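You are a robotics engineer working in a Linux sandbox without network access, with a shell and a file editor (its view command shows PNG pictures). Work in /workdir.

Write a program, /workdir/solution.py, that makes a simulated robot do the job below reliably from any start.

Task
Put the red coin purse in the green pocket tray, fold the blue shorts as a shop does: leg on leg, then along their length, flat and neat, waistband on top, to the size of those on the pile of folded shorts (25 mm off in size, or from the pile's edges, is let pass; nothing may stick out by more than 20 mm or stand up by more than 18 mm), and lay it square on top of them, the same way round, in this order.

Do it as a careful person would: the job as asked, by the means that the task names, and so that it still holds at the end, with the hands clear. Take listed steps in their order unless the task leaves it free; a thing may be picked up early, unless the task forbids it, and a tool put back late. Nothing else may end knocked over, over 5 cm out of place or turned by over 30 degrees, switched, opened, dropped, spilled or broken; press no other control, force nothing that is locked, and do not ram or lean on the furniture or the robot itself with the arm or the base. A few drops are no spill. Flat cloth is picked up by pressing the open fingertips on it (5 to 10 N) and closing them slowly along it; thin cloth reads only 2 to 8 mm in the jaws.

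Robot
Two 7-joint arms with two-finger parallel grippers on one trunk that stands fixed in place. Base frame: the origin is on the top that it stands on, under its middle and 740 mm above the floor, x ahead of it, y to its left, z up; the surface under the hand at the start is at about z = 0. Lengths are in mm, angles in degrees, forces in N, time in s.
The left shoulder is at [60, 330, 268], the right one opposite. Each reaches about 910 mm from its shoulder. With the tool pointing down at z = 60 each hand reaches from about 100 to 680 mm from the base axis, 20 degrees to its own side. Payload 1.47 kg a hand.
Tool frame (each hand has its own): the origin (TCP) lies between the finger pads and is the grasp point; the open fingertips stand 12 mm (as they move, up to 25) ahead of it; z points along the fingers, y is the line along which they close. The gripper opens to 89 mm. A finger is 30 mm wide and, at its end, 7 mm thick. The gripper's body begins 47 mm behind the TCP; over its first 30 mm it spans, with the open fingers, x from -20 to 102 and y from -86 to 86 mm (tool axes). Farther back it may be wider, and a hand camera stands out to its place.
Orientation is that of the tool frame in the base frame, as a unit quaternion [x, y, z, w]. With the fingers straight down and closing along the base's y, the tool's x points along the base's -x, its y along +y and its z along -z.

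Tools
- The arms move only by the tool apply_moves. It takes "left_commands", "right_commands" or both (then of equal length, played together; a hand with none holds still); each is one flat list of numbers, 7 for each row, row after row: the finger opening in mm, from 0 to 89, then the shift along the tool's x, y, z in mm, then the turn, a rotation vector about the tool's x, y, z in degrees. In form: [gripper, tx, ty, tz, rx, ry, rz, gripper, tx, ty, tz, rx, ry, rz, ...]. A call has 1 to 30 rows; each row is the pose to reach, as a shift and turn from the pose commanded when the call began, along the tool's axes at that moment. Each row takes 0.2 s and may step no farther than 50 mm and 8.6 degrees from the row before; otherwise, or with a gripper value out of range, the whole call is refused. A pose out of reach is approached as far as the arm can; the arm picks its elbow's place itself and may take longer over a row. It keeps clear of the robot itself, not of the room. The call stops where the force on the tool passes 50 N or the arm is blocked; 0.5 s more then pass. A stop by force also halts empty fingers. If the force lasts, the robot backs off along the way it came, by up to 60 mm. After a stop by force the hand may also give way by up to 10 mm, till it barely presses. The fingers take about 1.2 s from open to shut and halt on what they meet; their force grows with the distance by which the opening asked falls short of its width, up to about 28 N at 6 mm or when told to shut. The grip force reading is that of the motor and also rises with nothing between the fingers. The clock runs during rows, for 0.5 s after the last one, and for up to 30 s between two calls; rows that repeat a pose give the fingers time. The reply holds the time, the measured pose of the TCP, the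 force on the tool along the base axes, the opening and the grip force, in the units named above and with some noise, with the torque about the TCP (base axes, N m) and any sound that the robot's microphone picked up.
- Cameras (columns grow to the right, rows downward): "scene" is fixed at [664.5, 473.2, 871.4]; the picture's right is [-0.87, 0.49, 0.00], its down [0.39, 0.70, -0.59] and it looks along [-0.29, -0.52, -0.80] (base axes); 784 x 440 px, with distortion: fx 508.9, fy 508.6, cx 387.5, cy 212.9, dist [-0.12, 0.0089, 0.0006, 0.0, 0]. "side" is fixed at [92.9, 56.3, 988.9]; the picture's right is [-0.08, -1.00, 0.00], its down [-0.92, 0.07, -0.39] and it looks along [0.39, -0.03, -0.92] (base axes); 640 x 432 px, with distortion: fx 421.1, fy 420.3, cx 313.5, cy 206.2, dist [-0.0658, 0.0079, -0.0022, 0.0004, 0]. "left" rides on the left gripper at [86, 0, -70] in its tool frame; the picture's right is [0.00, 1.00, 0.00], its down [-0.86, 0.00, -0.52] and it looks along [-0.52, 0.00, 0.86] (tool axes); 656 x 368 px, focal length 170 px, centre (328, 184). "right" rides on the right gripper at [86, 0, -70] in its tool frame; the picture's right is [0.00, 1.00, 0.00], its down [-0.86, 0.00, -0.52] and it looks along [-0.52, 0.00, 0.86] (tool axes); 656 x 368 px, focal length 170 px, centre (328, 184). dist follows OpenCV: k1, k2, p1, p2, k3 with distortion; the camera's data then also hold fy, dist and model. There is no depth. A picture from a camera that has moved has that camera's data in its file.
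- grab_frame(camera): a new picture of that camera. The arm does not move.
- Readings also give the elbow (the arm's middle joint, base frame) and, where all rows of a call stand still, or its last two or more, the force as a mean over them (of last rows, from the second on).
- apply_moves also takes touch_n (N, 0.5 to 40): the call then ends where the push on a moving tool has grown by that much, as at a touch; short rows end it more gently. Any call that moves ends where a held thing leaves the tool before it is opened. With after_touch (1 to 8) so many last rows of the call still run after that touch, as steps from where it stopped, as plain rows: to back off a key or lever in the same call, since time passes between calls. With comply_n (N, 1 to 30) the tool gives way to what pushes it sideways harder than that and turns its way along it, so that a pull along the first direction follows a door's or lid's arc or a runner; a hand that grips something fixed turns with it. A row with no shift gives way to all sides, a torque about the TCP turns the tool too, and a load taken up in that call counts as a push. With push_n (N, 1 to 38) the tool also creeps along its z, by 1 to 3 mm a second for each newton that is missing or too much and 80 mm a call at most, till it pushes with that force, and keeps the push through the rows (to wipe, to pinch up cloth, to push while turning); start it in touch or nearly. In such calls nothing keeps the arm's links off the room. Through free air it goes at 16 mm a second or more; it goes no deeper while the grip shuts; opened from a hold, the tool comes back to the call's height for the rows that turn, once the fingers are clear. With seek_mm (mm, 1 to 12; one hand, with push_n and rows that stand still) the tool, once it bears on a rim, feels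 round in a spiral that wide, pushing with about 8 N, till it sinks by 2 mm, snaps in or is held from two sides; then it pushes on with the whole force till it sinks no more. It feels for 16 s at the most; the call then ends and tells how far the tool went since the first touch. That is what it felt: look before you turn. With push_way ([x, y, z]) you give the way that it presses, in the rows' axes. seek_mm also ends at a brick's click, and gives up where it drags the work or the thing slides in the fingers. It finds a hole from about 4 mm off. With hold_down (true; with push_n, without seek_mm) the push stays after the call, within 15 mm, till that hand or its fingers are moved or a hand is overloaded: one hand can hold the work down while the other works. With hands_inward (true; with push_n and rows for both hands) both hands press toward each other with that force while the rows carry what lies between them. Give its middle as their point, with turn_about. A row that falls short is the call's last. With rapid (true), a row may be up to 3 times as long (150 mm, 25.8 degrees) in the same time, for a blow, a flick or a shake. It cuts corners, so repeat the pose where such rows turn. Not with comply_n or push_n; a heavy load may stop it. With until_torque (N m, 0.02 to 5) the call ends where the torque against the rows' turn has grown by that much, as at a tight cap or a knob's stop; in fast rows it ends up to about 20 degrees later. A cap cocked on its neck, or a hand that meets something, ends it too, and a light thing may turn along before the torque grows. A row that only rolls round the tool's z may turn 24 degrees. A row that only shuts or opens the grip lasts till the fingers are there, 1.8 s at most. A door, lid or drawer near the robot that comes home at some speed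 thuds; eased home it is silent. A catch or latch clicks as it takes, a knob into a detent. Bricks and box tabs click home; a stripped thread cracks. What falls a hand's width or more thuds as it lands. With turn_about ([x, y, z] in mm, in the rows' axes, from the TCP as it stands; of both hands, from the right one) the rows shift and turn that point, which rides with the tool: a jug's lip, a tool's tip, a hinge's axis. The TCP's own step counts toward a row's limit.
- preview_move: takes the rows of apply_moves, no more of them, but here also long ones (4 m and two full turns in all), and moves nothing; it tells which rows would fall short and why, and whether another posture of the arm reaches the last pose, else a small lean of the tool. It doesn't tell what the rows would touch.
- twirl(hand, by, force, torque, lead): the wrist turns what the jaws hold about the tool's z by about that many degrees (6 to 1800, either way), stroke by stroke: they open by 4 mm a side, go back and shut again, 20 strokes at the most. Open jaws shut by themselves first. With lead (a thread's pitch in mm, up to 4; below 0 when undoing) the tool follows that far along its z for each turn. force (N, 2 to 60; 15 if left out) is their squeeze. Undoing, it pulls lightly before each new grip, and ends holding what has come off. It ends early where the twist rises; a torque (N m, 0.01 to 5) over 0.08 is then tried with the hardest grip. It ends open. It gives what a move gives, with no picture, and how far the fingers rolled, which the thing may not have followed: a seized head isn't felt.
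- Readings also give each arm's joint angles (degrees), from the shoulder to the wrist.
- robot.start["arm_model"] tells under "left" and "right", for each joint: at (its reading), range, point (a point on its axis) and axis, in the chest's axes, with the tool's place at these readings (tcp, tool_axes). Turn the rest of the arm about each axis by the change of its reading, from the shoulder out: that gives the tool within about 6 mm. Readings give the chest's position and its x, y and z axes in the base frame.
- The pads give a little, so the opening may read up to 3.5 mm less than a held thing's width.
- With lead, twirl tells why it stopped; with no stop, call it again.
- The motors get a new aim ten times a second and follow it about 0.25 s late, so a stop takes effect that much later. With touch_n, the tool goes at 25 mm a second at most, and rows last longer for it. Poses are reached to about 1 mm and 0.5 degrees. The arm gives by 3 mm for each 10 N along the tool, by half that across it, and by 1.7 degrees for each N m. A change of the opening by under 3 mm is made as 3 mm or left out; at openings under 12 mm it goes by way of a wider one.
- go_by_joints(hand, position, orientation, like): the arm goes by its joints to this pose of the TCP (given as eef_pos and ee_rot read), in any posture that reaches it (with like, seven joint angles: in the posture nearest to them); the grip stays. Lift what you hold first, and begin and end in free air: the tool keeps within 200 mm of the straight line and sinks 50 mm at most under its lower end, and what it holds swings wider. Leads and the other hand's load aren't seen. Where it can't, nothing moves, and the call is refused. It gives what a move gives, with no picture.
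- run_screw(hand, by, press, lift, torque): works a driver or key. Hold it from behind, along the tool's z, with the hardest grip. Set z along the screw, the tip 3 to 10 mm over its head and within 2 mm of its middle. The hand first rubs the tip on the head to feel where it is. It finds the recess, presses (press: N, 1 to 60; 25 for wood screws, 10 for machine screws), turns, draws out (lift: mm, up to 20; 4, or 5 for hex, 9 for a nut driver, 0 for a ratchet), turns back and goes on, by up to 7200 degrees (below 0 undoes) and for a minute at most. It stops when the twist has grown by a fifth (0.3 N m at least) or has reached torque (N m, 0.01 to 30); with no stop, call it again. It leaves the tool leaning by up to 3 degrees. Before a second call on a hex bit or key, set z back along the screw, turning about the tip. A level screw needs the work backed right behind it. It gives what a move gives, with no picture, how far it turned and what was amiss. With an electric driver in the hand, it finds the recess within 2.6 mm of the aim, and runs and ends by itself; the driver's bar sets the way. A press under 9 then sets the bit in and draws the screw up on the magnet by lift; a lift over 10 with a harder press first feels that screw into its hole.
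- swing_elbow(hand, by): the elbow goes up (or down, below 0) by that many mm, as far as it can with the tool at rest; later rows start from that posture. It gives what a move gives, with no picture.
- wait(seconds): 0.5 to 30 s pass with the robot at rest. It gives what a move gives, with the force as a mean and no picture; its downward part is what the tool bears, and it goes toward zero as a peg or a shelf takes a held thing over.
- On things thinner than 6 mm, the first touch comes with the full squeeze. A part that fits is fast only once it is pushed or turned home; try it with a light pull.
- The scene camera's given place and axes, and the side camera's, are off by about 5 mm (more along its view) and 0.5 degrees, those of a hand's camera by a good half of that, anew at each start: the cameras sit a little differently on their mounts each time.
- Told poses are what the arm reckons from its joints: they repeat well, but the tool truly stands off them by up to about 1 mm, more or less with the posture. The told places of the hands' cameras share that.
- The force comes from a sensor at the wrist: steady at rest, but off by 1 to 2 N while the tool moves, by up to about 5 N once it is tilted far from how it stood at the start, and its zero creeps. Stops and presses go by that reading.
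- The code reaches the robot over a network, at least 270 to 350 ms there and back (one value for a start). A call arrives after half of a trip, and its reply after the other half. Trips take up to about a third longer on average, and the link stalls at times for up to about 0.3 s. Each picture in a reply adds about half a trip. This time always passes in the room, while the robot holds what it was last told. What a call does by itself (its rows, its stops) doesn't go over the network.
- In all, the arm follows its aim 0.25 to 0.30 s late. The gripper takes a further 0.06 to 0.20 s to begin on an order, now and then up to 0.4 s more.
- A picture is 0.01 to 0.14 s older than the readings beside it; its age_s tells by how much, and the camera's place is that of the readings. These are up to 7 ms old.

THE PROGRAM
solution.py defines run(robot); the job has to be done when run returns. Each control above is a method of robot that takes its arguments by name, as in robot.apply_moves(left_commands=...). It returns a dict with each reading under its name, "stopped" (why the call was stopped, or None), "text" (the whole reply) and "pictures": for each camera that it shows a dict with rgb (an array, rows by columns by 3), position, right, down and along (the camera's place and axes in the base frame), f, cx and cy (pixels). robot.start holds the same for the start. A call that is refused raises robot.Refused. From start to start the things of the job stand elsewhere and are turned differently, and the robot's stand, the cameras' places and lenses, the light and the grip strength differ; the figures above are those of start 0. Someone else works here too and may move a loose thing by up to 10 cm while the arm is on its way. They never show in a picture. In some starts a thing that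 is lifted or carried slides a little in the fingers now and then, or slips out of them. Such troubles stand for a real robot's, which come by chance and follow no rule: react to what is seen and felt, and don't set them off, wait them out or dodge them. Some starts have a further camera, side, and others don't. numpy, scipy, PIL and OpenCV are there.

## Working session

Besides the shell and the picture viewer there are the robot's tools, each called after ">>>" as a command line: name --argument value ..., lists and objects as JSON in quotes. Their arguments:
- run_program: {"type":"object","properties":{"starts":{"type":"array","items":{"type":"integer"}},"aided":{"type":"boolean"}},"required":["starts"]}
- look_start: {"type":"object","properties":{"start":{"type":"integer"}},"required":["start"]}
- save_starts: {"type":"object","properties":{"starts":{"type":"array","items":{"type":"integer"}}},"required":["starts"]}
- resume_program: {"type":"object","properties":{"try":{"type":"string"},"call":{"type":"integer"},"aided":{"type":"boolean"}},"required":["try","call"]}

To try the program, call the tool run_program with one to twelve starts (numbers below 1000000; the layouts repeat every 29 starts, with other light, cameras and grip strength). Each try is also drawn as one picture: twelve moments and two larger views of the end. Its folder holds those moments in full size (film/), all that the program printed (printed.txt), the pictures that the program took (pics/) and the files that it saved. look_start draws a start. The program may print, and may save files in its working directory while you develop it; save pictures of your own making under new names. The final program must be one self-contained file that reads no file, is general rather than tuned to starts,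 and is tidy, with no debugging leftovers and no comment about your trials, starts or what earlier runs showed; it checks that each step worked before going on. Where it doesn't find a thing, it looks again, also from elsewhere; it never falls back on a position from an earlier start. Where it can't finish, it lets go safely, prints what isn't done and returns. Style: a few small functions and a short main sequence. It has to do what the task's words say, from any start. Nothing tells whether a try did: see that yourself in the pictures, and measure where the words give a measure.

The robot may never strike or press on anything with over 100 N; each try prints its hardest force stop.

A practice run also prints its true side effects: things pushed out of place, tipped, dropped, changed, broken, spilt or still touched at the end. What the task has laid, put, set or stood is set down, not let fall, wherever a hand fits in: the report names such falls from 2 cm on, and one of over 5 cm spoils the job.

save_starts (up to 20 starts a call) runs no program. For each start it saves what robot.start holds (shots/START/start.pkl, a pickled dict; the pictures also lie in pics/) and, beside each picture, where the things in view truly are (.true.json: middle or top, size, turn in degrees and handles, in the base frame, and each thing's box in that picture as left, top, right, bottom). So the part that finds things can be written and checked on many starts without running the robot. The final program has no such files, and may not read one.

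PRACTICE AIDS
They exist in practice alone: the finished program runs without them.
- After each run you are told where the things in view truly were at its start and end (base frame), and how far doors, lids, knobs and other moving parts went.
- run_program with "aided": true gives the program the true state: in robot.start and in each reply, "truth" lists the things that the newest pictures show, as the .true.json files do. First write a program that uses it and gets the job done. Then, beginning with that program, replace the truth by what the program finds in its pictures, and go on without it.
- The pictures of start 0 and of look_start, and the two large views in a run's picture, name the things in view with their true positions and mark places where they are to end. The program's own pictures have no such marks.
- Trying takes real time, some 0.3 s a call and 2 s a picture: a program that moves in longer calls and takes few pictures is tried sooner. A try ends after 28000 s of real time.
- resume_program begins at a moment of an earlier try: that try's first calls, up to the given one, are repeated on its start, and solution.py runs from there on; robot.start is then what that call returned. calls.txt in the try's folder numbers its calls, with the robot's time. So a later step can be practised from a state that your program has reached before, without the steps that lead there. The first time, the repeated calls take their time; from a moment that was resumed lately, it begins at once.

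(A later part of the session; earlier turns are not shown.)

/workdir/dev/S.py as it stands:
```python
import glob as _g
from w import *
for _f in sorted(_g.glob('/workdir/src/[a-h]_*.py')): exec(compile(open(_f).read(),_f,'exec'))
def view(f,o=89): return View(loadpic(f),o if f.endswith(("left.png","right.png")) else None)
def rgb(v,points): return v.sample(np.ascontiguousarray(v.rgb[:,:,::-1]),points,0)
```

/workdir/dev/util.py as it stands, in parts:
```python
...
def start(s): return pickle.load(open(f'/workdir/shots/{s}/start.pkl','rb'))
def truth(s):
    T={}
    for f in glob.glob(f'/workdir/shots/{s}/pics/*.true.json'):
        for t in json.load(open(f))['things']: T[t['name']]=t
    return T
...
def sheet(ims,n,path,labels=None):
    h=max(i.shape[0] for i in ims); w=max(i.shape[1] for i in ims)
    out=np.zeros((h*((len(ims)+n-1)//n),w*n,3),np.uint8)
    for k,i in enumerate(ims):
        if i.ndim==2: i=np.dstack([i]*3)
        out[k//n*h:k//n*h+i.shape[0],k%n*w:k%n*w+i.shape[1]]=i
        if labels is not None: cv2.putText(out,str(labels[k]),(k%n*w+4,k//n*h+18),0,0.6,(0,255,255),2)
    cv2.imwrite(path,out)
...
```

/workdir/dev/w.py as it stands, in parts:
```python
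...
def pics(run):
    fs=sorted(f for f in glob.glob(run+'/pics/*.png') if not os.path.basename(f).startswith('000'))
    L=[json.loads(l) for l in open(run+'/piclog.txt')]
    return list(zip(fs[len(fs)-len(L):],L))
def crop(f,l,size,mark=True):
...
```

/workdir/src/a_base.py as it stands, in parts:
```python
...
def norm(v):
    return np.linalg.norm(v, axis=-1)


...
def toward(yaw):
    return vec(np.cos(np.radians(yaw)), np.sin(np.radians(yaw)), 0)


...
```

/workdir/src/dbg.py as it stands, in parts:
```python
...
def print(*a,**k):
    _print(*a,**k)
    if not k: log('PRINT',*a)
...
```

```bash
cd /workdir/dev; cat lib0.py | cut -c1-220; for f in f0 e9 e10 e11 e12 e13 e18 e21; do echo "--- $f"; cat $f.py; done; cat w.py z.py tv.py
```

```text
import numpy as np, cv2, time, json
from scipy.spatial.transform import Rotation as Rot
HANDS=('left','right'); OTHER={'left':'right','right':'left'}; SIDE={'left':1,'right':-1}
SH={'left':np.array([60.,330,268]),'right':np.array([60.,-330,268])}
def log(*a):
    with open('log.txt','a') as f: print(*a,file=f)
def unit(v):
    v=np.asarray(v,float); return v/np.linalg.norm(v)
def hd(a): return np.array([np.cos(np.radians(a)),np.sin(np.radians(a)),0.])
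def ang(v): return float(np.degrees(np.arctan2(v[1],v[0])))
def wrap(a): return (a+180)%360-180
def V(*a): return np.array(a,float)
UP=np.array([0,0,1.])
def zx(z,x):
    z=unit(z); y=unit(np.cross(z,x)); return Rot.from_matrix(np.column_stack([np.cross(y,z),y,z]))
def tool(yaw=0,tilt=0,roll=0):
    """fingers lean from straight down by tilt toward heading yaw; camera on the far / upper side"""
    t=np.radians(tilt)
    return zx(hd(yaw)*np.sin(t)-UP*np.cos(t),hd(yaw)*np.cos(t)+UP*np.sin(t))*Rot.from_euler('z',roll,degrees=True)
def RZ(a): return Rot.from_euler('z',a,degrees=True)
CAM=np.array([86.,0,-70]); CAMR=Rot.from_rotvec([0,-np.arcsin(0.517),0])
def eye(pos,target,up=UP):
    R=zx(np.asarray(target,float)-pos,up)*CAMR.inv()
    return np.asarray(pos,float)-R.apply(CAM),R
def rodr(a,t):
    K=np.array([[0,-a[2],a[1]],[a[2],0,-a[0]],[-a[1],a[0],0]]); return np.eye(3)+np.sin(t)*K+(1-np.cos(t))*K@K
class Arm:
    def __init__(s,h):
        g=-SIDE[h]; s.h=h
        s.rng=np.array([[-175.0,175],[-116,118],[-175,175],[-3,181],[-175,175],[-95,178],[-175,175]])
        s.pt=SH[h]+np.array([[0,0,0],[0,0,0],[0,0,293],[52.5,0,293],[-25,0,635.5],[-25,0,635.5],[-101,0,732.5]])
        s.ax=np.array([[0,0,g],[0,1,0]]*3+[[0,0,g]],float); s.tcp=SH[h]+[-101,0,882.3]; s.R=np.diag([-1.,-1,1])
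    def fk(s,q):
        R=np.eye(3); t=np.zeros(3); P=[];A=[]
        for p,a,d in zip(s.pt,s.ax,np.radians(q)):
            P.append(R@p+t); A.append(R@a); Q=rodr(a,d); t=t+R@(p-Q@p); R=R@Q
        return R@s.tcp+t,R@s.R,np.array(P),np.array(A)
    def ik(s,p,R,q=None,n=60):
        if q is None: q=[-SIDE[s.h]*ang(p-SH[s.h]),-10,0,100,0,50,0]
        q=np.array(q,float); M=R.as_matrix(); w=np.array([1,1,.5,1,1,1,2.])
        for i in range(n):
            x,Q,P,A=s.fk(q); e=np.r_[(p-x)/300,Rot.from_matrix(M@Q.T).as_rotvec()]; err=np.linalg.norm(e)
            if err<2e-3: break
            J=np.vstack([np.cross(A,x-P).T/300,A.T])*w
            d=w*(J.T@np.linalg.solve(J@J.T+1e-3*np.eye(6),e*min(1,.4/err)))
            q=np.clip(q+np.degrees(d)*min(1,.5/np.abs(d).max()),*s.rng.T)
        return q,err
    def best(s,p,R):
        w=p-R.apply([0,0,247]); a=-SIDE[s.h]*ang(w-SH[s.h]); out=[]
        for q3 in(-50,0,50):
            for q5 in(-80,0,80):
                q,e=s.ik(p,R,[a-q3*.6,-30,q3,120,q5,60,0],40); P=s.fk(q)[2]
                m=np.minimum(q-s.rng[:,0],s.rng[:,1]-q).min()
                out.append((1e4*max(e,.003)-min(m,25)-.05*P[3][2]-.03*SIDE[s.h]*P[3][1],q,e))
        return min(out,key=lambda o:o[0])[1:]
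class Bot:
    def __init__(s,robot):
        s.r=robot; s.last=robot.start; s.arm={h:Arm(h) for h in HANDS}; s.T=robot.start.get('truth',[]); s.np=0
        s.grip={h:(0 if s.last[h+'_opening']<25 and s.last[h+'_gripper_force']>3 else min(89,s.last[h+'_opening'])) for h in HANDS}; s.t0=time.time()
    def pose(s,h): return np.array(s.last[h+'_eef_pos'],float),Rot.from_quat(s.last[h+'_ee_rot'])
    def note(s,tag='',hs=HANDS):
        L=s.last; I=lambda v:' '.join('%.0f'%x for x in v)
        log(f"[{time.time()-s.t0:.0f}s t={L['time']}] {tag} {(L['stopped'] or '')[:90]}",*[f"{h[0].upper()}({I(L[h+'_eef_pos'])}) o={L[h+'_opening']} F={L[h+'_ft_force']} q({I(L[h+'_joint angles'])})" for h in hs])
    def thing(s,n):
        for t in s.T:
            if t['name']==n: return t
    def corners(s):
        t=s.thing('blue shorts'); return np.array(t['own_corners']+[t['neck']])
    def go(s,left=None,right=None,step=45,turn=8,tag='',calm=0,**kw):
        ways={h:(w if isinstance(w,list) else [w]) for h,w in zip(HANDS,(left,right)) if w is not None}
        n=max(len(w) for w in ways.values())
        cur={h:(*s.pose(h),s.grip[h]) for h in ways}; path={h:[] for h in ways}
        for i in range(n):
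            nxt={}
            for h,w in ways.items():
                e=tuple(w[min(i,len(w)-1)])+(None,None)
                nxt[h]=(cur[h][0] if e[0] is None else np.array(e[0],float),cur[h][1] if e[1] is None else e[1],cur[h][2] if e[2] is None else e[2])
            k=max(1,*[int(np.ceil(max(np.linalg.norm(nxt[h][0]-cur[h][0])/step,np.degrees((cur[h][1].inv()*nxt[h][1]).magnitude())/turn)-1e-6)) for h in ways])
            for h in ways:
                rv=(cur[h][1].inv()*nxt[h][1]).as_rotvec()
                for j in range(1,k+1):
                    f=j/k; path[h].append((cur[h][0]+f*(nxt[h][0]-cur[h][0]),cur[h][1]*Rot.from_rotvec(rv*f),cur[h][2]+f*(nxt[h][2]-cur[h][2])))
            cur=nxt
        if calm:
            for h in ways:
                full=[(*s.pose(h),s.grip[h])]*(calm-1)+path[h]+path[h][-1:]*(calm-1)
                path[h]=[(np.mean([e[0] for e in full[i:i+calm]],0),Rot.concatenate([e[1] for e in full[i:i+calm]]).mean(),full[i+calm-1][2]) for i in range(len(full)-calm+1)]
        N=len(next(iter(path.values())))
        for a in range(0,N,30):
            args={}
            for h in ways:
                p0,R0=s.pose(h); rows=[]
                for p,R,g in path[h][a:a+30]:
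                    rows+=[float(np.clip(g,0,89)),*R0.inv().apply(p-p0),*(R0.inv()*R).as_rotvec(degrees=True)]
                args[h+'_commands']=[round(float(v),3) for v in rows]; s.grip[h]=rows[-7]
            s.last=s.r.apply_moves(**args,**kw)
            s.note(tag,list(ways))
            off=max(np.linalg.norm(s.pose(h)[0]-path[h][min(a+30,N)-1][0]) for h in ways)
            if s.last['stopped'] or off>8:
                if not s.last['stopped'] and 'push_n' not in kw: log('   off',round(off,1),[l for l in s.last['text'].split('\n') if not l.startswith(('left_','right_','chest','time')) and 'allow a turn' not in l])
                break
        return s.last
    def do(s,h,w,**kw): return s.go(**{h:w},**kw)
    def joints(s,h,p,R,like=None):
        if like is None:
            like,err=s.arm[h].best(np.array(p,float),R)
            if err>.01: log('   ik err',err)
        s.last=s.r.go_by_joints(hand=h,position=[float(v) for v in p],orientation=[float(v) for v in R.as_quat()],like=[float(v) for v in like]); s.note('joints',[h])
    def wait(s,t): s.last=s.r.wait(seconds=t)
    def pic(s,c,tag=''):
        r=s.r.grab_frame(camera=c)
        if r.get('truth'):
            names={t['name'] for t in r['truth']}; s.T=[t for t in s.T if t['name'] not in names]+r['truth']
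        t=s.thing('blue shorts')
        with open('piclog.txt','a') as f: print(json.dumps({'cam':c,'tag':tag,'truth':t,**{k:s.last[k] for h in HANDS for k in(h+'_eef_pos',h+'_ee_rot',h+'_opening')}}),file=f)
        if t: log('   pic',c,tag,s.corners().astype(int).tolist(),t['top_z'],t['lies_open'])
        return r['pictures'][c]
KEYS={0: [676, -215], 1: [295, -381], 2: [325, -497], 3: [416, -709], 4: [415, -639], 5: [639, -218], 6: [297, -616], 7: [347, -622], 8: [322, -496], 9: [264, -629], 10: [365, -608], 11: [321, -632], 12: [375, -540], 13:
def layout(b):
    c=b.thing('blue shorts')['centre']
    return min(KEYS,key=lambda k:np.hypot(KEYS[k][0]-c[0],KEYS[k][1]-c[1]))
def pinch(b,h,P,R,opening=50,above=120):
    x=R.apply([1,0,0]); T=P-R.apply([-15*np.sign(x[2])*(abs(x[2])>.05),0,24])
    b.do(h,[(T+UP*above,R,opening),(T+UP*14,R)])
    b.do(h,(T-UP*25,R),touch_n=4,step=5)
    b.do(h,[(None,None,g) for g in (opening,opening/2,0)],push_n=7)
--- f0
A=-41; u=hd(A); v=hd(A+90); O=V(664,-282,38)-v*150
def at(x,z,pl,dz=0,y=0,skew=0,g=62,w=162):
    pr=min(pl,50); Rr=Rot.from_rotvec(-v*np.radians(pr))*tool(A+90,g,180); Rl=tool(A,pl,90)
    def back(p,d):
        p=np.radians(p); return -u*(d*np.sin(p)+15*(1-np.cos(p)))-UP*(10+d-d*np.cos(p))
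    r=O+u*x+v*y+UP*z+back(pr,14); l=O+u*(x+skew)+v*y+UP*(z-dz)+back(pl,24)
    return (l+v*np.sqrt(w*w-((l-r)**2).sum()),Rl),(r,Rr)
def low(x,z,y=0,w=162):
    Rr=zx(hd(A+62)*.77-UP*.64,hd(A-28))
    return (O+u*(x+8)+v*(y+w)+UP*z,tool(A,60,90)),(O+u*(x+12)+v*y+UP*z,Rr)
def way(b,*E,**kw): b.go(left=[e[0] for e in E],right=[e[1] for e in E],**kw)
def see(b): b.pic('scene'); b.pic('side')
def release(b):
    b.go(left=(None,None,22),right=(None,None,22))
    W={}
    for h in HANDS:
        p,R=b.pose(h); z=R.apply([0,0,1]); W[h]=[(p-unit(z*[1,1,0])*50,R),(p-z*60+UP*120,R)]
    b.go(**W,step=25)
def rel(b):
    c=b.corners()-O; log('      rel',[[int(p@u),int(p@v),int(p[2])] for p in c])
--- e9
def run(robot):
    b=Bot(robot)
    def see(): b.pic('scene'); b.pic('side')
    def both(x,z,f): return (V(x,166,z),tool(-90-25*f,25*(1-f))),(V(x,-166,z),tool(90+45*f,45*(1-f)))
    def way(*P,**kw):
        E=[both(*p) for p in P]; b.go(left=[e[0] for e in E],right=[e[1] for e in E],**kw)
    way((520,520,0),(490,270,0),(260,50,1),(220,38,1),step=30,calm=3)
    see()
    b.go(left=[(None,None,50),(V(215,166,120),None),(V(200,330,260),tool(-70,30))])
    b.pic('left')
    b.go(right=[(None,None,50),(V(215,-166,120),None),(V(220,-250,260),tool(70,30))])
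    b.pic('left'); b.pic('right'); see()
--- e10
def run(robot):
    b=Bot(robot)
    def see(): b.pic('scene'); b.pic('left')
    b.joints('left',*eye(V(330,300,330),V(260,0,250)))
    P=V(212,-3,0); R=tool(0,0)
    pinch(b,'right',P,R,60,80)
    b.pic('right'); see()
    b.go(right=[(V(230,-3,200),None)])
    see()
    b.go(right=[(V(330,-50,540),tool(0,40))],calm=5)
    see()
    b.go(left=eye(V(150,220,520),V(330,-50,380)))
    b.pic('left')
--- e11
def run(robot):
    b=Bot(robot)
    def see(): b.pic('scene'); b.pic('left')
    d=-25; C=V(380,-20,0)
    b.joints('left',C-hd(d-15)*110+UP*150,tool(d-15,75))
    b.go(right=[(C+hd(d)*200+UP*520,tool(d,40)),(C+hd(d)*190+UP*260,tool(d,10)),(C+UP*260,tool(d,0))],calm=3)
    see()
    b.go(right=[(C+UP*310,None)],calm=3)
    see()
    b.go(right=[(C+UP*360,None)],calm=3)
    see()
--- e12
def run(robot):
    b=Bot(robot)
    def see(): b.pic('scene'); b.pic('left')
    d=-25; C=V(380,-20,0); G=C-hd(d)*6; R=tool(d,85)
    b.go(left=(V(270,120,260),None,89))
    b.joints('left',G-hd(d)*60+UP*225,R)
    b.go(left=[(G+UP*225,R,89)]); b.pic('left')
    b.go(left=[(None,None,25),(G+UP*140,R)],step=15); b.pic('left')
    b.go(left=[(None,None,0)]); see()
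    u=hd(-41); v=hd(49); H=V(440,-200,0)
    b.go(left=[(H+v*160+UP*570,tool(-41,45,90))],right=[(H+UP*600,tool(49,55))],calm=5)
    see(); b.pic('side'); b.pic('right')
--- e13
def run(robot):
    b=Bot(robot)
    def see(): b.pic('scene'); b.pic('side')
    a=-41; u=hd(a); v=hd(a+90); H=V(440,-200,0)
    def at(x,z,dz,pl,pr,g=55,w=172):
        Rr=Rot.from_rotvec(-v*np.radians(pr))*tool(a+90,g,180)
        return (H+u*x+v*np.sqrt(w*w-dz*dz)+UP*(z-dz),tool(a,pl,90)),(H+u*x+UP*z,Rr)
    def way(*P,**kw):
        E=[at(*p) for p in P]; b.go(left=[e[0] for e in E],right=[e[1] for e in E],**kw)
    way((0,590,30,30,20),calm=5); see()
    way((0,590,30,30,20,55,200),step=4,touch_n=3); see()
    w=np.linalg.norm(b.pose('left')[0]-b.pose('right')[0])-2; log('w',w)
    way((0,590,55,30,20,55,w),calm=5); see()
    way((0,570,0,30,20,65,w),calm=5); see()
--- e18
def run(robot):
    b=Bot(robot)
    way(b,at(-130,545,45,55,150),calm=6)
    way(b,at(-130,515,45,55,150),at(-30,410,70,40,70),at(75,300,90,25,20),step=25,calm=3); see(b); rel(b)
    way(b,at(-60,165,75),low(-185,45),step=25); see(b); rel(b)
    way(b,at(-60,300,60),at(-330,520,0,10,100),at(-330,500,-25,0,100),calm=4); see(b); rel(b)
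    way(b,at(-330,540,-10,55,100),calm=6); see(b); rel(b)
    way(b,at(-130,545,45,55,150),calm=6); see(b); rel(b)
    way(b,at(-130,515,45,55,150),at(-30,410,70,40,70),at(75,300,90,25,20),step=25,calm=3)
    way(b,at(-60,165,75),low(-185,45),step=25); see(b); rel(b)
--- e21
def run(robot):
    b=Bot(robot)
    P=lambda x,y,z:O+u*x+v*y+UP*z
    def look():
        b.do('right',[(b.pose('right')[0]*[1,1,0]+UP*150,None),eye(P(60,-110,170),P(20,110,0))]); b.pic('right'); see(b); rel(b)
    way(b,low(-188,32)); release(b)
    b.joints('right',*eye(P(60,-110,190),P(20,110,0))); look()
    R=tool(A+90,0)
    pinch(b,'right',P(72,130,0),R,60,70)
    p=b.pose('right')[0]
    b.do('right',[(p+UP*8,),(p+UP*8+u*52,),(p+UP*4+u*52,),(None,None,40),(p+UP*60+u*58,)],step=10); look()
    W=[]
    for x,y,a in[(112,y,0) for y in(25,50,125,150,205,230)]+[(112-k*.95,250-k*.3,107) for k in(25,50,125,150,200)]:
        W+=[(P(x,y,75),tool(A+a,0),44),(P(x,y,31),),(None,),(P(x,y,75),)]
    b.do('right',W)
    look()
#!/usr/bin/env python3
# w.py run ncols size starts(comma or all) picidx(slice or comma or tag)  -> crops round the cloth with the true corners
import sys
from util import *
def pics(run):
    fs=sorted(f for f in glob.glob(run+'/pics/*.png') if not os.path.basename(f).startswith('000'))
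    L=[json.loads(l) for l in open(run+'/piclog.txt')]
    return list(zip(fs[len(fs)-len(L):],L))
def crop(f,l,size,mark=True):
    c=loadpic(f); im=c['rgb'][:,:,::-1]; t=l['truth']; Hh,Ww=size
    if t:
        P=np.array(t['own_corners']+[t['neck']]); uv=project(c,np.array(list(P)+t['corners']+[t['centre']])); cen=np.array(t['centre'])
    else: uv=np.array([[0,0],[im.shape[1],im.shape[0]]]); cen=c['position']+c['along']*300
    d=project(c,cen+[3,0,10])-project(c,cen); a=np.degrees(np.arctan2(d[1],d[0]))+90
    a=round(a/90)*90
    q=np.clip(uv,0,[im.shape[1],im.shape[0]]); mid=(q.min(0)+q.max(0))/2; ext=np.ptp(q,axis=0)*1.1+40
    if a%180: ext=ext[::-1]
    M=cv2.getRotationMatrix2D(tuple(map(float,mid)),a,min(Ww/ext[0],Hh/ext[1])); M[:,2]+=np.array([Ww,Hh])/2-mid
    o=cv2.warpAffine(np.ascontiguousarray(im),M,(Ww,Hh),flags=cv2.INTER_CUBIC)
    o=(255*(o/255.)**.75).astype(np.uint8)
    if t and mark:
        for n,p in zip(['H0','H1','W2','W3','C'],uv@M[:,:2].T+M[:,2]):
            if abs(p).max()<5000: p=tuple(int(v) for v in p); cv2.circle(o,p,2,(0,0,255),-1); cv2.putText(o,n,(p[0]+4,p[1]),0,.4,(0,255,0),1)
    return o
if __name__=='__main__':
    n=int(sys.argv[2]); size=tuple(map(int,sys.argv[3].split('x')))[::-1]; ims=[];lab=[]
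    runs=sorted(glob.glob(f'/workdir/runs/{sys.argv[1]}_*')) if sys.argv[4]=='all' else [glob.glob(f'/workdir/runs/{sys.argv[1]}_start{s}')[0] for s in sys.argv[4].split(',')]
    for run in runs:
        P=pics(run); k=sys.argv[5]
        idx=range(len(P))[slice(*[int(v) if v else None for v in k.split(':')])] if ':' in k else [i for v in k.split(',') for i in([int(v)%len(P)] if v.lstrip('-').isdigit() else [j for j in range(len(P)) if P[j][1]['tag']==v])]
        for i in idx: ims.append(crop(*P[i],size)); lab.append(run.split('start')[1]+':'+str(i)+' '+P[i][1]['tag'])
    sheet(ims,n,'/workdir/dev/a.png',lab)
# z.py run ncols size x,y,z radius idx : zoom on a point
import sys
from w import *
def zoom(f,P,r,n):
    c=loadpic(f); d=P-c['position']; d/=np.linalg.norm(d); a=np.cross(d,[0.01,0,1]); a/=np.linalg.norm(a); e=np.cross(d,a)
    g=np.linspace(-r,r,n); uv=project(c,P+g[None,:,None]*a+g[:,None,None]*e).astype(np.float32)
    return cv2.remap(np.ascontiguousarray(c['rgb'][:,:,::-1]),uv[...,0],uv[...,1],cv2.INTER_CUBIC)
if __name__=='__main__':
    P=pics(glob.glob(f'/workdir/runs/{sys.argv[1]}*')[0])
    sheet([zoom(P[int(i)][0],np.array(eval(sys.argv[4]),float),float(sys.argv[5]),int(sys.argv[3])) for i in sys.argv[6].split(',')],int(sys.argv[2]),'a.png')
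# tv.py run ncols x0,x1,y0,y1 z scale idx : top views with a grid
import sys
from w import *
P=pics(glob.glob(f'/workdir/runs/{sys.argv[1]}*')[0]); x0,x1,y0,y1=eval(sys.argv[3]); z=float(sys.argv[4]); s=float(sys.argv[5]); ims=[]
for i in sys.argv[6].split(','):
    im=top(loadpic(P[int(i)][0]),z,(x0,x1),(y0,y1),s)
    for x in range(-1000,1000,50):
        for y in range(-1000,1000,50):
            p=(int((y1-y)/s),int((x1-x)/s)); cv2.circle(im,p,1,(0,0,255),-1)
            if x%100==0 and y%100==0: cv2.putText(im,f'{x//100},{y//100}',p,0,.35,(0,255,255),1)
    ims.append(im)
sheet(ims,int(sys.argv[2]),'a.png')
```

View /workdir/start0/pics/000_scene.png

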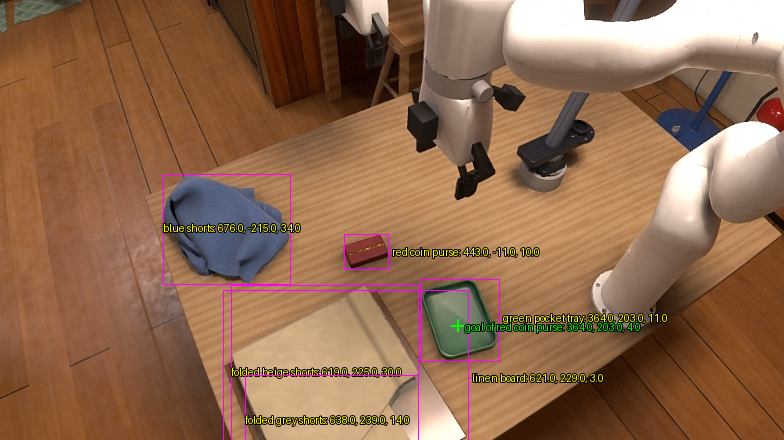

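View /workdir/start0/pics/000_side.png

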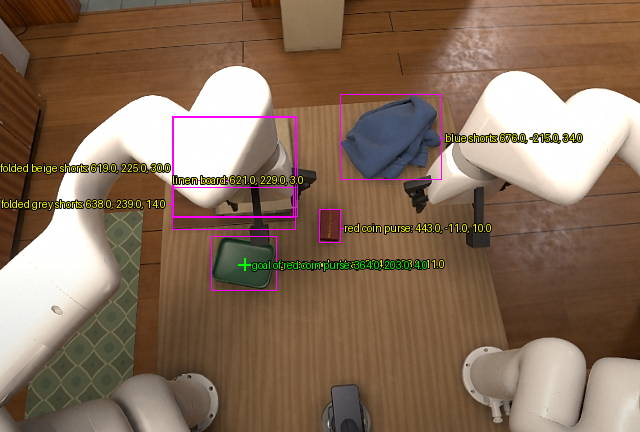

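```bash
cd /workdir; for r in runs/01[0-9]_* runs/02[0-6]_*; do echo $r $(wc -l < $r/calls.txt) $(ls $r/pics | grep -c png); done; ls runs/023_start4; cat runs/023_start4/log.txt | cut -c1-200 | head -40; python3 - <<'E'
import json
L=[json.loads(l) for l in open('/workdir/runs/024_start4/piclog.txt')]
print(L[-1]['truth'])
E
ls shots | head -40; cat shots/4/pics/000_scene.true.json | head -c 2500
```

```text
runs/010_start4 38 10
runs/011_start4 33 7
runs/012_start4 48 9
runs/013_start4 56 7
runs/014_start4 67 9
runs/015_start4 74 9
runs/016_start4 87 9
runs/017_start4 92 13
runs/018_start4 97 6
runs/019_start4 100 5
runs/020_start4 94 13
runs/021_start4 47 8
runs/022_start4 85 7
runs/023_start4 102 10
runs/024_start4 34 1
runs/025_start4 53 13
runs/026_start4 124 13
calls.txt
film
film.png
log.txt
piclog.txt
pics
printed.txt
solution.py
[7s t=155.6]   L(535 -156 71) o=6.8 F=[-2.5, -5.8, -0.9] q(75 53 -36 115 -10 -42 -53) R(433 -279 70) o=5.1 F=[3.5, 3.5, -0.3] q(-55 -14 64 164 147 35 -60)
[17s t=158.0]   L(534 -157 70) o=21.8 F=[-0.5, -0.8, -0.6] q(75 54 -36 115 -10 -42 -53) R(433 -278 70) o=22.4 F=[0.7, -1.2, -0.7] q(-55 -14 64 164 147 35 -60)
[28s t=161.9]   L(499 -119 221) o=21.8 F=[-0.6, -0.7, -0.1] q(88 23 -47 132 -14 -29 -63) R(390 -298 227) o=22.4 F=[0.6, -1.6, -0.9] q(48 -53 -27 162 122 -24 -45)
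[30s t=165.4] joints  R(567 -470 132) o=22.4 F=[0.4, -2.3, -1.0] q(-78 45 42 111 55 68 -138)
[31s t=166.7]   R(570 -465 116) o=22.4 F=[0.8, -2.2, -0.9] q(-77 50 41 109 55 69 -140)
   pic right  [[658, -76, 8], [677, -135, 9], [515, -151, 40], [534, -141, 27], [443, -258, 8]] 88.0 0.29
   pic scene  [[658, -76, 8], [677, -135, 9], [515, -151, 40], [534, -141, 27], [443, -258, 8]] 88.0 0.29
   pic side  [[658, -76, 8], [677, -135, 9], [515, -151, 40], [534, -141, 27], [443, -258, 8]] 88.0 0.29
      rel [[-139, 301, -30], [-86, 269, -29], [-198, 151, 2], [-190, 171, -11], [-182, 23, -30]]
[38s t=172.0]   R(705 -346 76) o=59.8 F=[0.5, -0.1, 0.9] q(-8 44 10 80 -8 57 -46)
[45s t=173.9]  stopped in row 4 (right hand): the force on the tool changed by as much as was asked; the  R(706 -345 66) o=59.8 F=[1.1, -0.1, 2.3] q(-8 45 10 80 -8 56 -46)
[56s t=176.8]   R(705 -343 66) o=4.4 F=[-3.1, 2.1, 5.9] q(-8 45 10 79 -8 57 -46)
[72s t=181.2]   R(748 -383 123) o=40.5 F=[0.4, 0.1, 0.0] q(-9 53 9 55 -8 72 -50)
[73s t=185.3]   R(570 -466 114) o=40.5 F=[0.4, -2.7, -1.3] q(-79 52 44 110 53 67 -140)
   pic right  [[687, -97, 7], [689, -133, 28], [560, -186, 71], [566, -166, 44], [472, -285, 49]] 81.0 0.3
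   pic scene  [[687, -97, 7], [689, -133, 28], [560, -186, 71], [566, -166, 44], [472, -285, 49]] 81.0 0.3
   pic side  [[687, -97, 7], [689, -133, 28], [560, -186, 71], [566, -166, 44], [472, -285, 49]] 81.0 0.3
      rel [[-104, 304, -31], [-78, 278, -10], [-141, 154, 33], [-150, 173, 6], [-142, 21, 11]]
[91s t=194.6]   R(748 -356 70) o=43.2 F=[1.1, 0.5, 0.3] q(-0 55 -3 60 3 65 38)
[98s t=196.2]   R(779 -320 113) o=43.2 F=[0.6, 0.5, -0.2] q(1 72 -3 22 3 86 41)
   off 74.9 ['right hand out of reach, approached as far as the arm can: row 4 (row 4: the arm is stretched; short by 8.0 mm and 0.0 degrees)', 'stops so far: 1']
[99s t=197.5]   R(776 -320 125) o=43.2 F=[0.8, 0.3, 0.1] q(1 72 -3 21 3 87 41)
   off 253.3 ['right hand out of reach, approached as far as the arm can: row 1 (row 1: the arm is stretched; short by 25.0 mm and 0.0 degrees)', 'stops so far: 1']
   pic right  [[687, -97, 7], [689, -133, 28], [559, -184, 69], [566, -166, 43], [472, -285, 50]] 82.0 0.3
   pic scene  [[687, -97, 7], [689, -133, 28], [559, -184, 69], [566, -166, 43], [472, -285, 50]] 82.0 0.3
   pic side  [[687, -97, 7], [689, -133, 28], [559, -184, 69], [566, -166, 43], [472, -285, 50]] 82.0 0.3
      rel [[-104, 304, -31], [-78, 278, -10], [-143, 155, 31], [-150, 173, 5], [-142, 21, 12]]
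0
1
10
11
12
13
14
15
16
17
18
19
2
20
21
22
23
24
25
26
27
28
3
4
5
6
7
8
9
{"time_s": 0.0, "things": [{"name": "red coin purse", "centre": [362.0, -324.0, 10.0], "size": [80.0, 48.0, 20.0], "yaw": 133.0, "tilt": 0, "foot_top_z": [0.0, 20.0], "box": [350, 226, 387, 255]}, {"name": "din dish", "top": [521.0, -79.0, 4.0], "size": [102.0, 132.0], "yaw": 148.0}, {"name": "blue shorts", "centre": [415.0, -639.0, 34.0], "corners": [[304.0, -683.0, 1.0], [437.0, -755.0, 34.0], [540.0, -549.0, 2.0], [433.0, -492.0, 3.0]], "top_z": 115.0, "own_corners": [[443.0, -676.0, 1.0], [520.0, -571.0, 1.0], [440.0, -505.0, 5.0], [324.0, -600.0, 2.0]], "lies_open": 0.18, "neck": [448.0, -568.0, 1.0], "box": [183, 216, 298, 300]}, {"name": "green pocket tray", "centre": [521.0, -79.0, 11.0], "size": [110.0, 140.0, 22.0], "yaw": 148.0, "tilt": 0, "foot_top_z": [0.0, 22.0], "box": [443, 258, 515, 313]}, {"name": "folded beige shorts", "centre": [664.0, -282.0, 30.0], "size": [317.0, 278.0, 16.0], "yaw": 49.0, "tilt": 0, "foot_top_z": [22.0, 38.0], "box": [292, 263, 470, 417]}, {"name": "folded grey shorts", "centre": [685.0, -285.0, 14.0], "size": [317.0, 278.0, 16.0], "yaw": 47.0, "tilt": 0, "foot_top_z": [3.0, 24.0], "box": [294, 308, 468, 425]}, {"name": "linen board", "centre": [669.0, -280.0, 3.0], "size": [310.0, 310.0, 6.0], "yaw": 48.0, "tilt": 0, "foot_top_z": [0.0, 6.0], "box": [286, 267, 497, 444]}]}Traceback (most recent call last):
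  File "<stdin>", line 2, in <module>
FileNotFoundError: [Errno 2] No such file or directory: '/workdir/runs/024_start4/piclog.txt'
```

```bash
cd /workdir/dev; cat util.py | head -60; python3 - <<'E'
from w import *
ims=[];lab=[]
for r,idx in (('011',[0,2]),('012',[0,4,7]),('013',[2,4,6]),('014',[3,4]),('015',[3,6,7])):
    P=pics(glob.glob(f'/workdir/runs/{r}_*')[0])
    for i in idx:
        if i<len(P): ims.append(crop(*P[i],(300,300))); lab.append(f'{r}:{i}')
P=pics(glob.glob(f'/workdir/runs/023_*')[0])
for i in (3,4): ims.append(crop(*P[i],(300,300))); lab.append(f'023:{i}')
sheet(ims,5,'a.png',lab)
E
```

```text
import pickle,json,numpy as np,cv2,glob,os
def project(cam,P):
    d=np.asarray(P,float)-np.asarray(cam['position'])
    z=d@np.asarray(cam['along']); zz=np.where(z>1,z,1)
    x=d@np.asarray(cam['right'])/zz; y=d@np.asarray(cam['down'])/zz
    ok=z>1
    if cam.get('dist') is not None:
        k1,k2,p1,p2,k3=cam['dist']; r=x*x+y*y; g=1+r*(k1+r*(k2+r*k3)); ok&=r<1.6
        x,y=x*g+2*p1*x*y+p2*(r+2*x*x),y*g+p1*(r+2*y*y)+2*p2*x*y
    u=cam['cx']+cam['f']*x; v=cam['cy']+cam.get('fy',cam['f'])*y
    return np.stack([np.where(ok,u,-1e4),np.where(ok,v,-1e4)],-1)
def top(cam,z=0,x=(-400,1000),y=(-900,900),s=2.0,yaw=0,o=(0,0)):
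    X,Y=np.meshgrid(np.arange(x[1],x[0],-s),np.arange(y[1],y[0],-s),indexing='ij')
    c,sn=np.cos(np.radians(yaw)),np.sin(np.radians(yaw))
    uv=project(cam,np.stack([o[0]+c*X-sn*Y,o[1]+sn*X+c*Y,X*0+z],-1)).astype(np.float32)
    return cv2.remap(np.ascontiguousarray(cam['rgb'][:,:,::-1]),uv[...,0],uv[...,1],cv2.INTER_CUBIC)
def start(s): return pickle.load(open(f'/workdir/shots/{s}/start.pkl','rb'))
def truth(s):
    T={}
    for f in glob.glob(f'/workdir/shots/{s}/pics/*.true.json'):
        for t in json.load(open(f))['things']: T[t['name']]=t
    return T
def loadpic(p):
    p=p.rsplit('.',1)[0] if p.endswith(('.png','.json','.jpg')) else p
    c=json.load(open(p+'.json'))
    for k in('position','right','down','along','dist'):
        if k in c: c[k]=np.array(c[k])
    c['rgb']=cv2.imread(p+'.png' if os.path.exists(p+'.png') else p+'.jpg')[:,:,::-1].copy(); return c
def sheet(ims,n,path,labels=None):
    h=max(i.shape[0] for i in ims); w=max(i.shape[1] for i in ims)
    out=np.zeros((h*((len(ims)+n-1)//n),w*n,3),np.uint8)
    for k,i in enumerate(ims):
        if i.ndim==2: i=np.dstack([i]*3)
        out[k//n*h:k//n*h+i.shape[0],k%n*w:k%n*w+i.shape[1]]=i
        if labels is not None: cv2.putText(out,str(labels[k]),(k%n*w+4,k//n*h+18),0,0.6,(0,255,255),2)
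    cv2.imwrite(path,out)
def ray(c,uv):
    x=(uv[0]-c['cx'])/c['f']; y=(uv[1]-c['cy'])/c.get('fy',c['f'])
    if c.get('dist') is not None:
        x,y=cv2.undistortPoints(np.array([[[x,y]]],float),np.eye(3),np.array(c['dist']))[0,0]
    d=c['along']+x*c['right']+y*c['down']; return d/np.linalg.norm(d)
def tri(obs):
    A=0;B=0
    for c,uv in obs:
        d=ray(c,uv); M=np.eye(3)-np.outer(d,d); A=A+M; B=B+M@c['position']
    return np.linalg.solve(A,B)
```

View /workdir/dev/a.png

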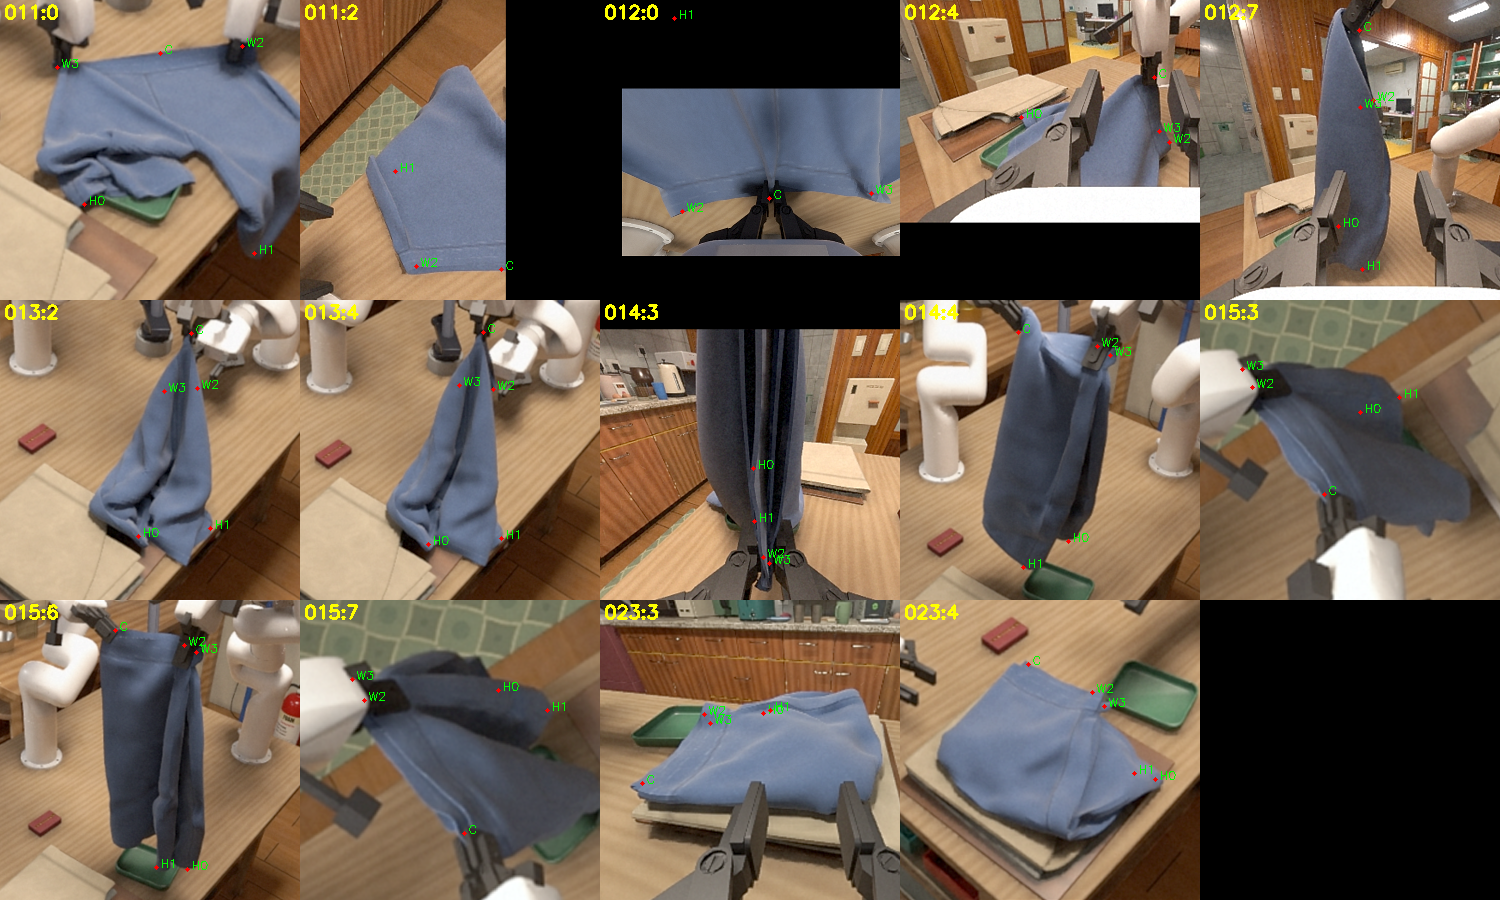

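```bash
cd /workdir/dev; cat e23.py; python3 - <<'E'
from w import *
for r in ('010','011','025'):
  P=pics(glob.glob(f'/workdir/runs/{r}_*')[0]); last=None
  for i,(f,l) in enumerate(P):
    t=l['truth']
    if not t: continue
    c=np.array(t['own_corners']+[t['neck']]); n=lambda a,b:int(np.linalg.norm(c[a]-c[b]))
    s=(c.astype(int).tolist(),t['top_z'],'C-W2',n(2,4),'C-W3',n(3,4),'W2-H1',n(1,2),'W3-H0',n(0,3))
    if s!=last: print(r,i,l['cam'],*s)
    last=s
E
python3 w.py 025 5 300x300 4 :
```

```text
def run(robot):
    b=Bot(robot)
    P=lambda x,y,z:O+u*x+v*y+UP*z
    def look(): b.pic('left'); b.pic('scene'); rel(b)
    b.do('left',eye(P(-270,230,170),P(-60,180,60)))
    R=tool(A+90,15); tip=R.apply([-15,0,24])
    b.do('right',[(P(-20,150,90)-tip,R,0),(P(-20,150,14)-tip,)]); look()
    b.do('right',[(P(-55,250,14)-tip,),(P(-55,250,120)-tip,)],step=10); look()
    R=tool(A+90,0); tip=R.apply([0,0,24])
    for f,t in((8,0),(25,4)):
        b.do('right',[(P(-135,172,90)-tip,R),(P(-135,172,20)-tip,)])
        b.do('right',[(P(-135,172,-20)-tip,)],step=5,touch_n=f)
        if t: b.wait(t)
        look()
        b.do('right',[(P(-135,172,120)-tip,)]); look()
010 0 scene [[306, -117, 132], [264, 18, 123], [253, 29, 603], [273, -79, 576], [230, 7, 520]] 616.0 C-W2 88 C-W3 111 W2-H1 480 W3-H0 446
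010 1 side [[308, -117, 131], [267, 23, 123], [253, 29, 603], [273, -79, 575], [230, 8, 520]] 616.0 C-W2 88 C-W3 111 W2-H1 480 W3-H0 446
010 2 scene [[289, -136, 1], [232, 28, 1], [238, 248, 76], [244, 108, 87], [199, 150, 45]] 102.0 C-W2 109 C-W3 74 W2-H1 232 W3-H0 262
010 3 side [[289, -136, 1], [232, 28, 1], [238, 248, 76], [244, 108, 87], [199, 150, 45]] 103.0 C-W2 109 C-W3 74 W2-H1 232 W3-H0 262
010 4 left [[289, -137, 1], [232, 27, 1], [247, 279, 17], [243, 109, 87], [200, 150, 44]] 102.0 C-W2 139 C-W3 73 W2-H1 252 W3-H0 264
010 5 left [[325, -124, 1], [232, 28, 1], [240, 298, 4], [238, 240, 21], [202, 181, 31]] 76.0 C-W2 125 C-W3 69 W2-H1 270 W3-H0 374
010 6 left [[325, -124, 1], [232, 27, 1], [239, 297, 3], [238, 238, 29], [203, 179, 34]] 72.0 C-W2 127 C-W3 68 W2-H1 270 W3-H0 373
011 0 scene [[563, -160, 22], [500, 175, -208], [230, 171, 55], [233, -171, 19], [209, 25, 26]] 69.0 C-W2 150 C-W3 197 W2-H1 376 W3-H0 330
011 1 side [[563, -160, 22], [504, 179, -208], [230, 171, 55], [233, -171, 19], [209, 25, 26]] 69.0 C-W2 150 C-W3 197 W2-H1 379 W3-H0 330
011 2 left [[563, -160, 22], [503, 186, -199], [193, 152, 32], [231, -177, 17], [199, 9, 2]] 69.0 C-W2 146 C-W3 189 W2-H1 388 W3-H0 332
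011 3 left [[563, -160, 22], [497, 186, -203], [193, 152, 32], [222, -171, 15], [198, 10, 2]] 68.0 C-W2 145 C-W3 183 W2-H1 385 W3-H0 341
025 0 right [[563, -160, 22], [497, 186, -203], [193, 152, 32], [222, -171, 15], [198, 10, 2]] 68.0 C-W2 145 C-W3 183 W2-H1 385 W3-H0 341
025 2 right [[563, -160, 22], [496, 186, -203], [193, 152, 32], [222, -171, 15], [198, 10, 2]] 68.0 C-W2 145 C-W3 183 W2-H1 384 W3-H0 341
025 4 right [[563, -160, 22], [491, 189, -207], [187, 169, 31], [219, -166, 16], [197, 13, 2]] 69.0 C-W2 158 C-W3 180 W2-H1 386 W3-H0 344
025 5 scene [[563, -160, 22], [491, 188, -207], [187, 169, 31], [219, -166, 16], [197, 13, 2]] 69.0 C-W2 158 C-W3 180 W2-H1 386 W3-H0 344
025 6 right [[563, -160, 22], [455, 186, -224], [178, 185, 25], [216, -156, 17], [196, 19, 2]] 69.0 C-W2 168 C-W3 176 W2-H1 372 W3-H0 347
025 7 scene [[563, -160, 22], [460, 191, -225], [178, 185, 25], [216, -156, 17], [196, 19, 2]] 69.0 C-W2 168 C-W3 176 W2-H1 376 W3-H0 347
025 8 right [[563, -160, 22], [461, 190, -225], [180, 186, 27], [216, -155, 17], [196, 19, 2]] 69.0 C-W2 169 C-W3 175 W2-H1 377 W3-H0 347
025 9 scene [[563, -160, 22], [462, 191, -225], [180, 186, 27], [216, -155, 17], [196, 19, 2]] 69.0 C-W2 169 C-W3 175 W2-H1 378 W3-H0 347
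025 10 right [[563, -160, 22], [462, 191, -225], [178, 184, 25], [216, -155, 18], [196, 19, 2]] 69.0 C-W2 167 C-W3 175 W2-H1 378 W3-H0 347
```

View /workdir/dev/a.png

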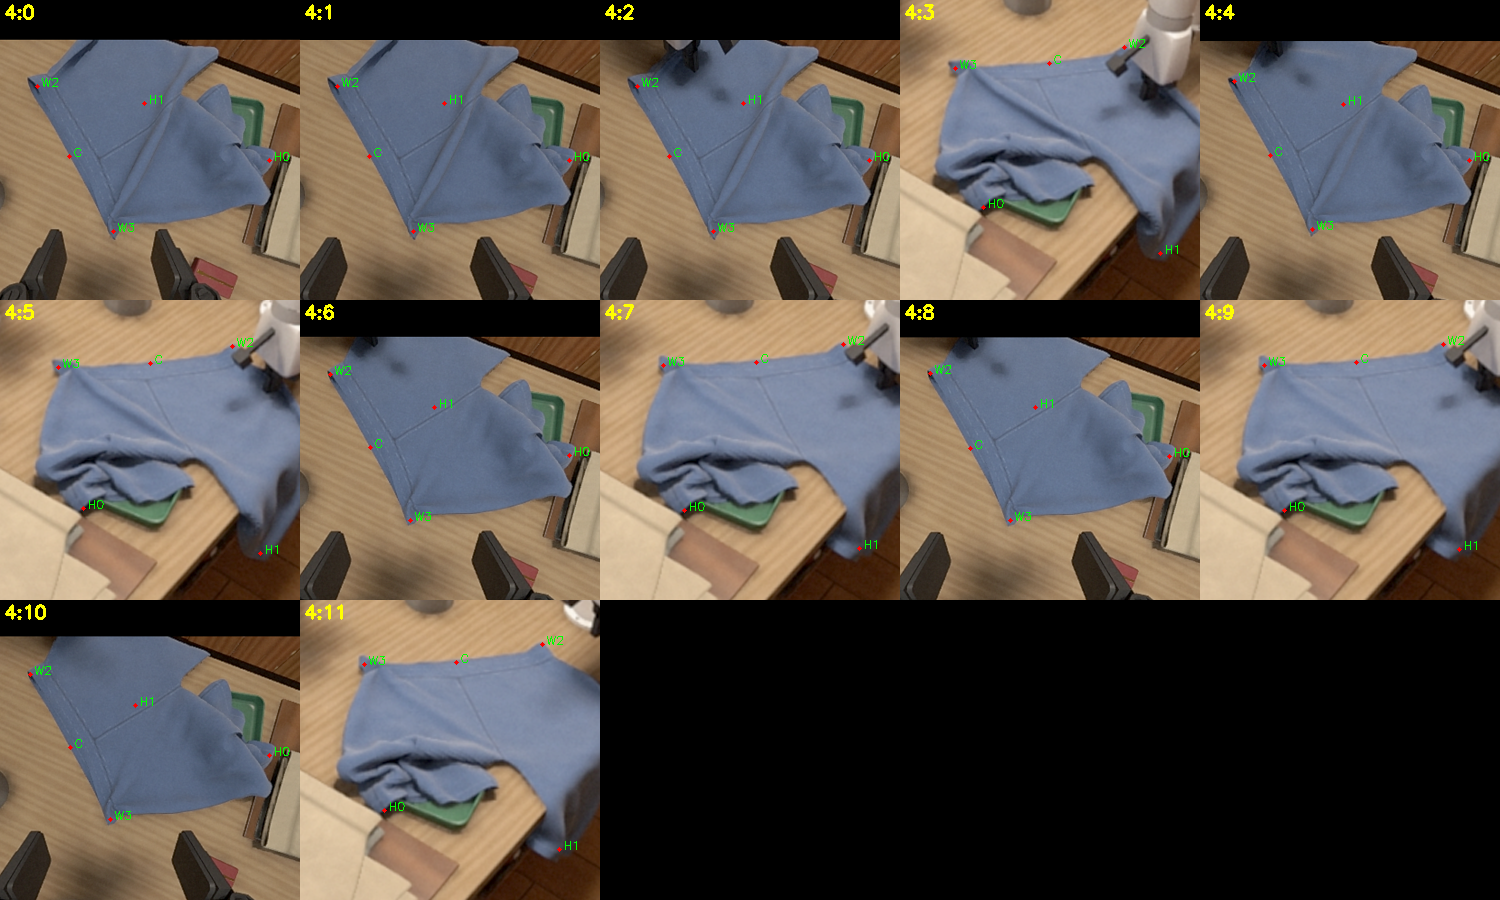

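```bash
cd /workdir/dev; cat > m12.py <<'E'
from S import *
ims=[]
for s in range(29):
    st=start(s); T=truth(s); P=st['pictures']
    x=(-100,900); y=(-800,600); sc=5.6
    im=top(P['scene'],0,x,y,sc)
    for n in ('side','left','right'):
        if n in P:
            o=top(P[n],0,x,y,sc)
            if n=='side': m=o.sum(2)>0
            else: m=im.sum(2)==0
            im[m]=o[m]
    px=lambda p:(int((y[1]-p[1])/sc),int((x[1]-p[0])/sc))
    for n,c in(('green pocket tray',(0,255,0)),('folded beige shorts',(0,255,255)),('red coin purse',(0,0,255))):
        t=T[n]; q=[np.array(t['centre'])+toward(t['yaw'])*a*t['size'][0]/2+toward(t['yaw']+90)*b*t['size'][1]/2 for a,b in((1,1),(1,-1),(-1,-1),(-1,1))]
        cv2.polylines(im,[np.array([px(p) for p in q])],True,c,1)
    cv2.circle(im,px(T['blue shorts']['centre']),22,(255,0,0),1)
    for b in((60,330),(60,-330)): cv2.circle(im,px(b),11,(255,255,255),1)
    cv2.line(im,px((200,190)),px((200,-190)),(255,0,255),1)
    ims.append(im)
    o=[(n,np.array(t.get('centre',t.get('top'))).astype(int).tolist()) for n,t in T.items() if n not in('green pocket tray','folded beige shorts','red coin purse','blue shorts','din dish','folded grey shorts','linen board')]
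    b=T['folded beige shorts']
    print(s,[int(v) for v in b['centre'][:2]],int(b['yaw']),[int(v) for v in T['green pocket tray']['centre'][:2]],o or '',end='; ')
sheet(ims,6,'a.png',range(29))
E
python3 m12.py
```

```text
0 [619, 225] 91 [364, 203] ; 1 [517, -83] 44 [370, 121] ; 2 [599, -144] 50 [438, 50] ; 3 [655, -358] 43 [454, -200] ; 4 [664, -282] 49 [521, -79] ; 5 [619, 233] 90 [370, 157] ; 6 [582, -308] 47 [374, -154] ; 7 [586, -278] 45 [422, -88] ; 8 [635, -178] 45 [415, -25] ; Traceback (most recent call last):
  File "/workdir/dev/m12.py", line 15, in <module>
    t=T[n]; q=[np.array(t['centre'])+toward(t['yaw'])*a*t['size'][0]/2+toward(t['yaw']+90)*b*t['size'][1]/2 for a,b in((1,1),(1,-1),(-1,-1),(-1,1))]
      ~^^^
KeyError: 'folded beige shorts'
```

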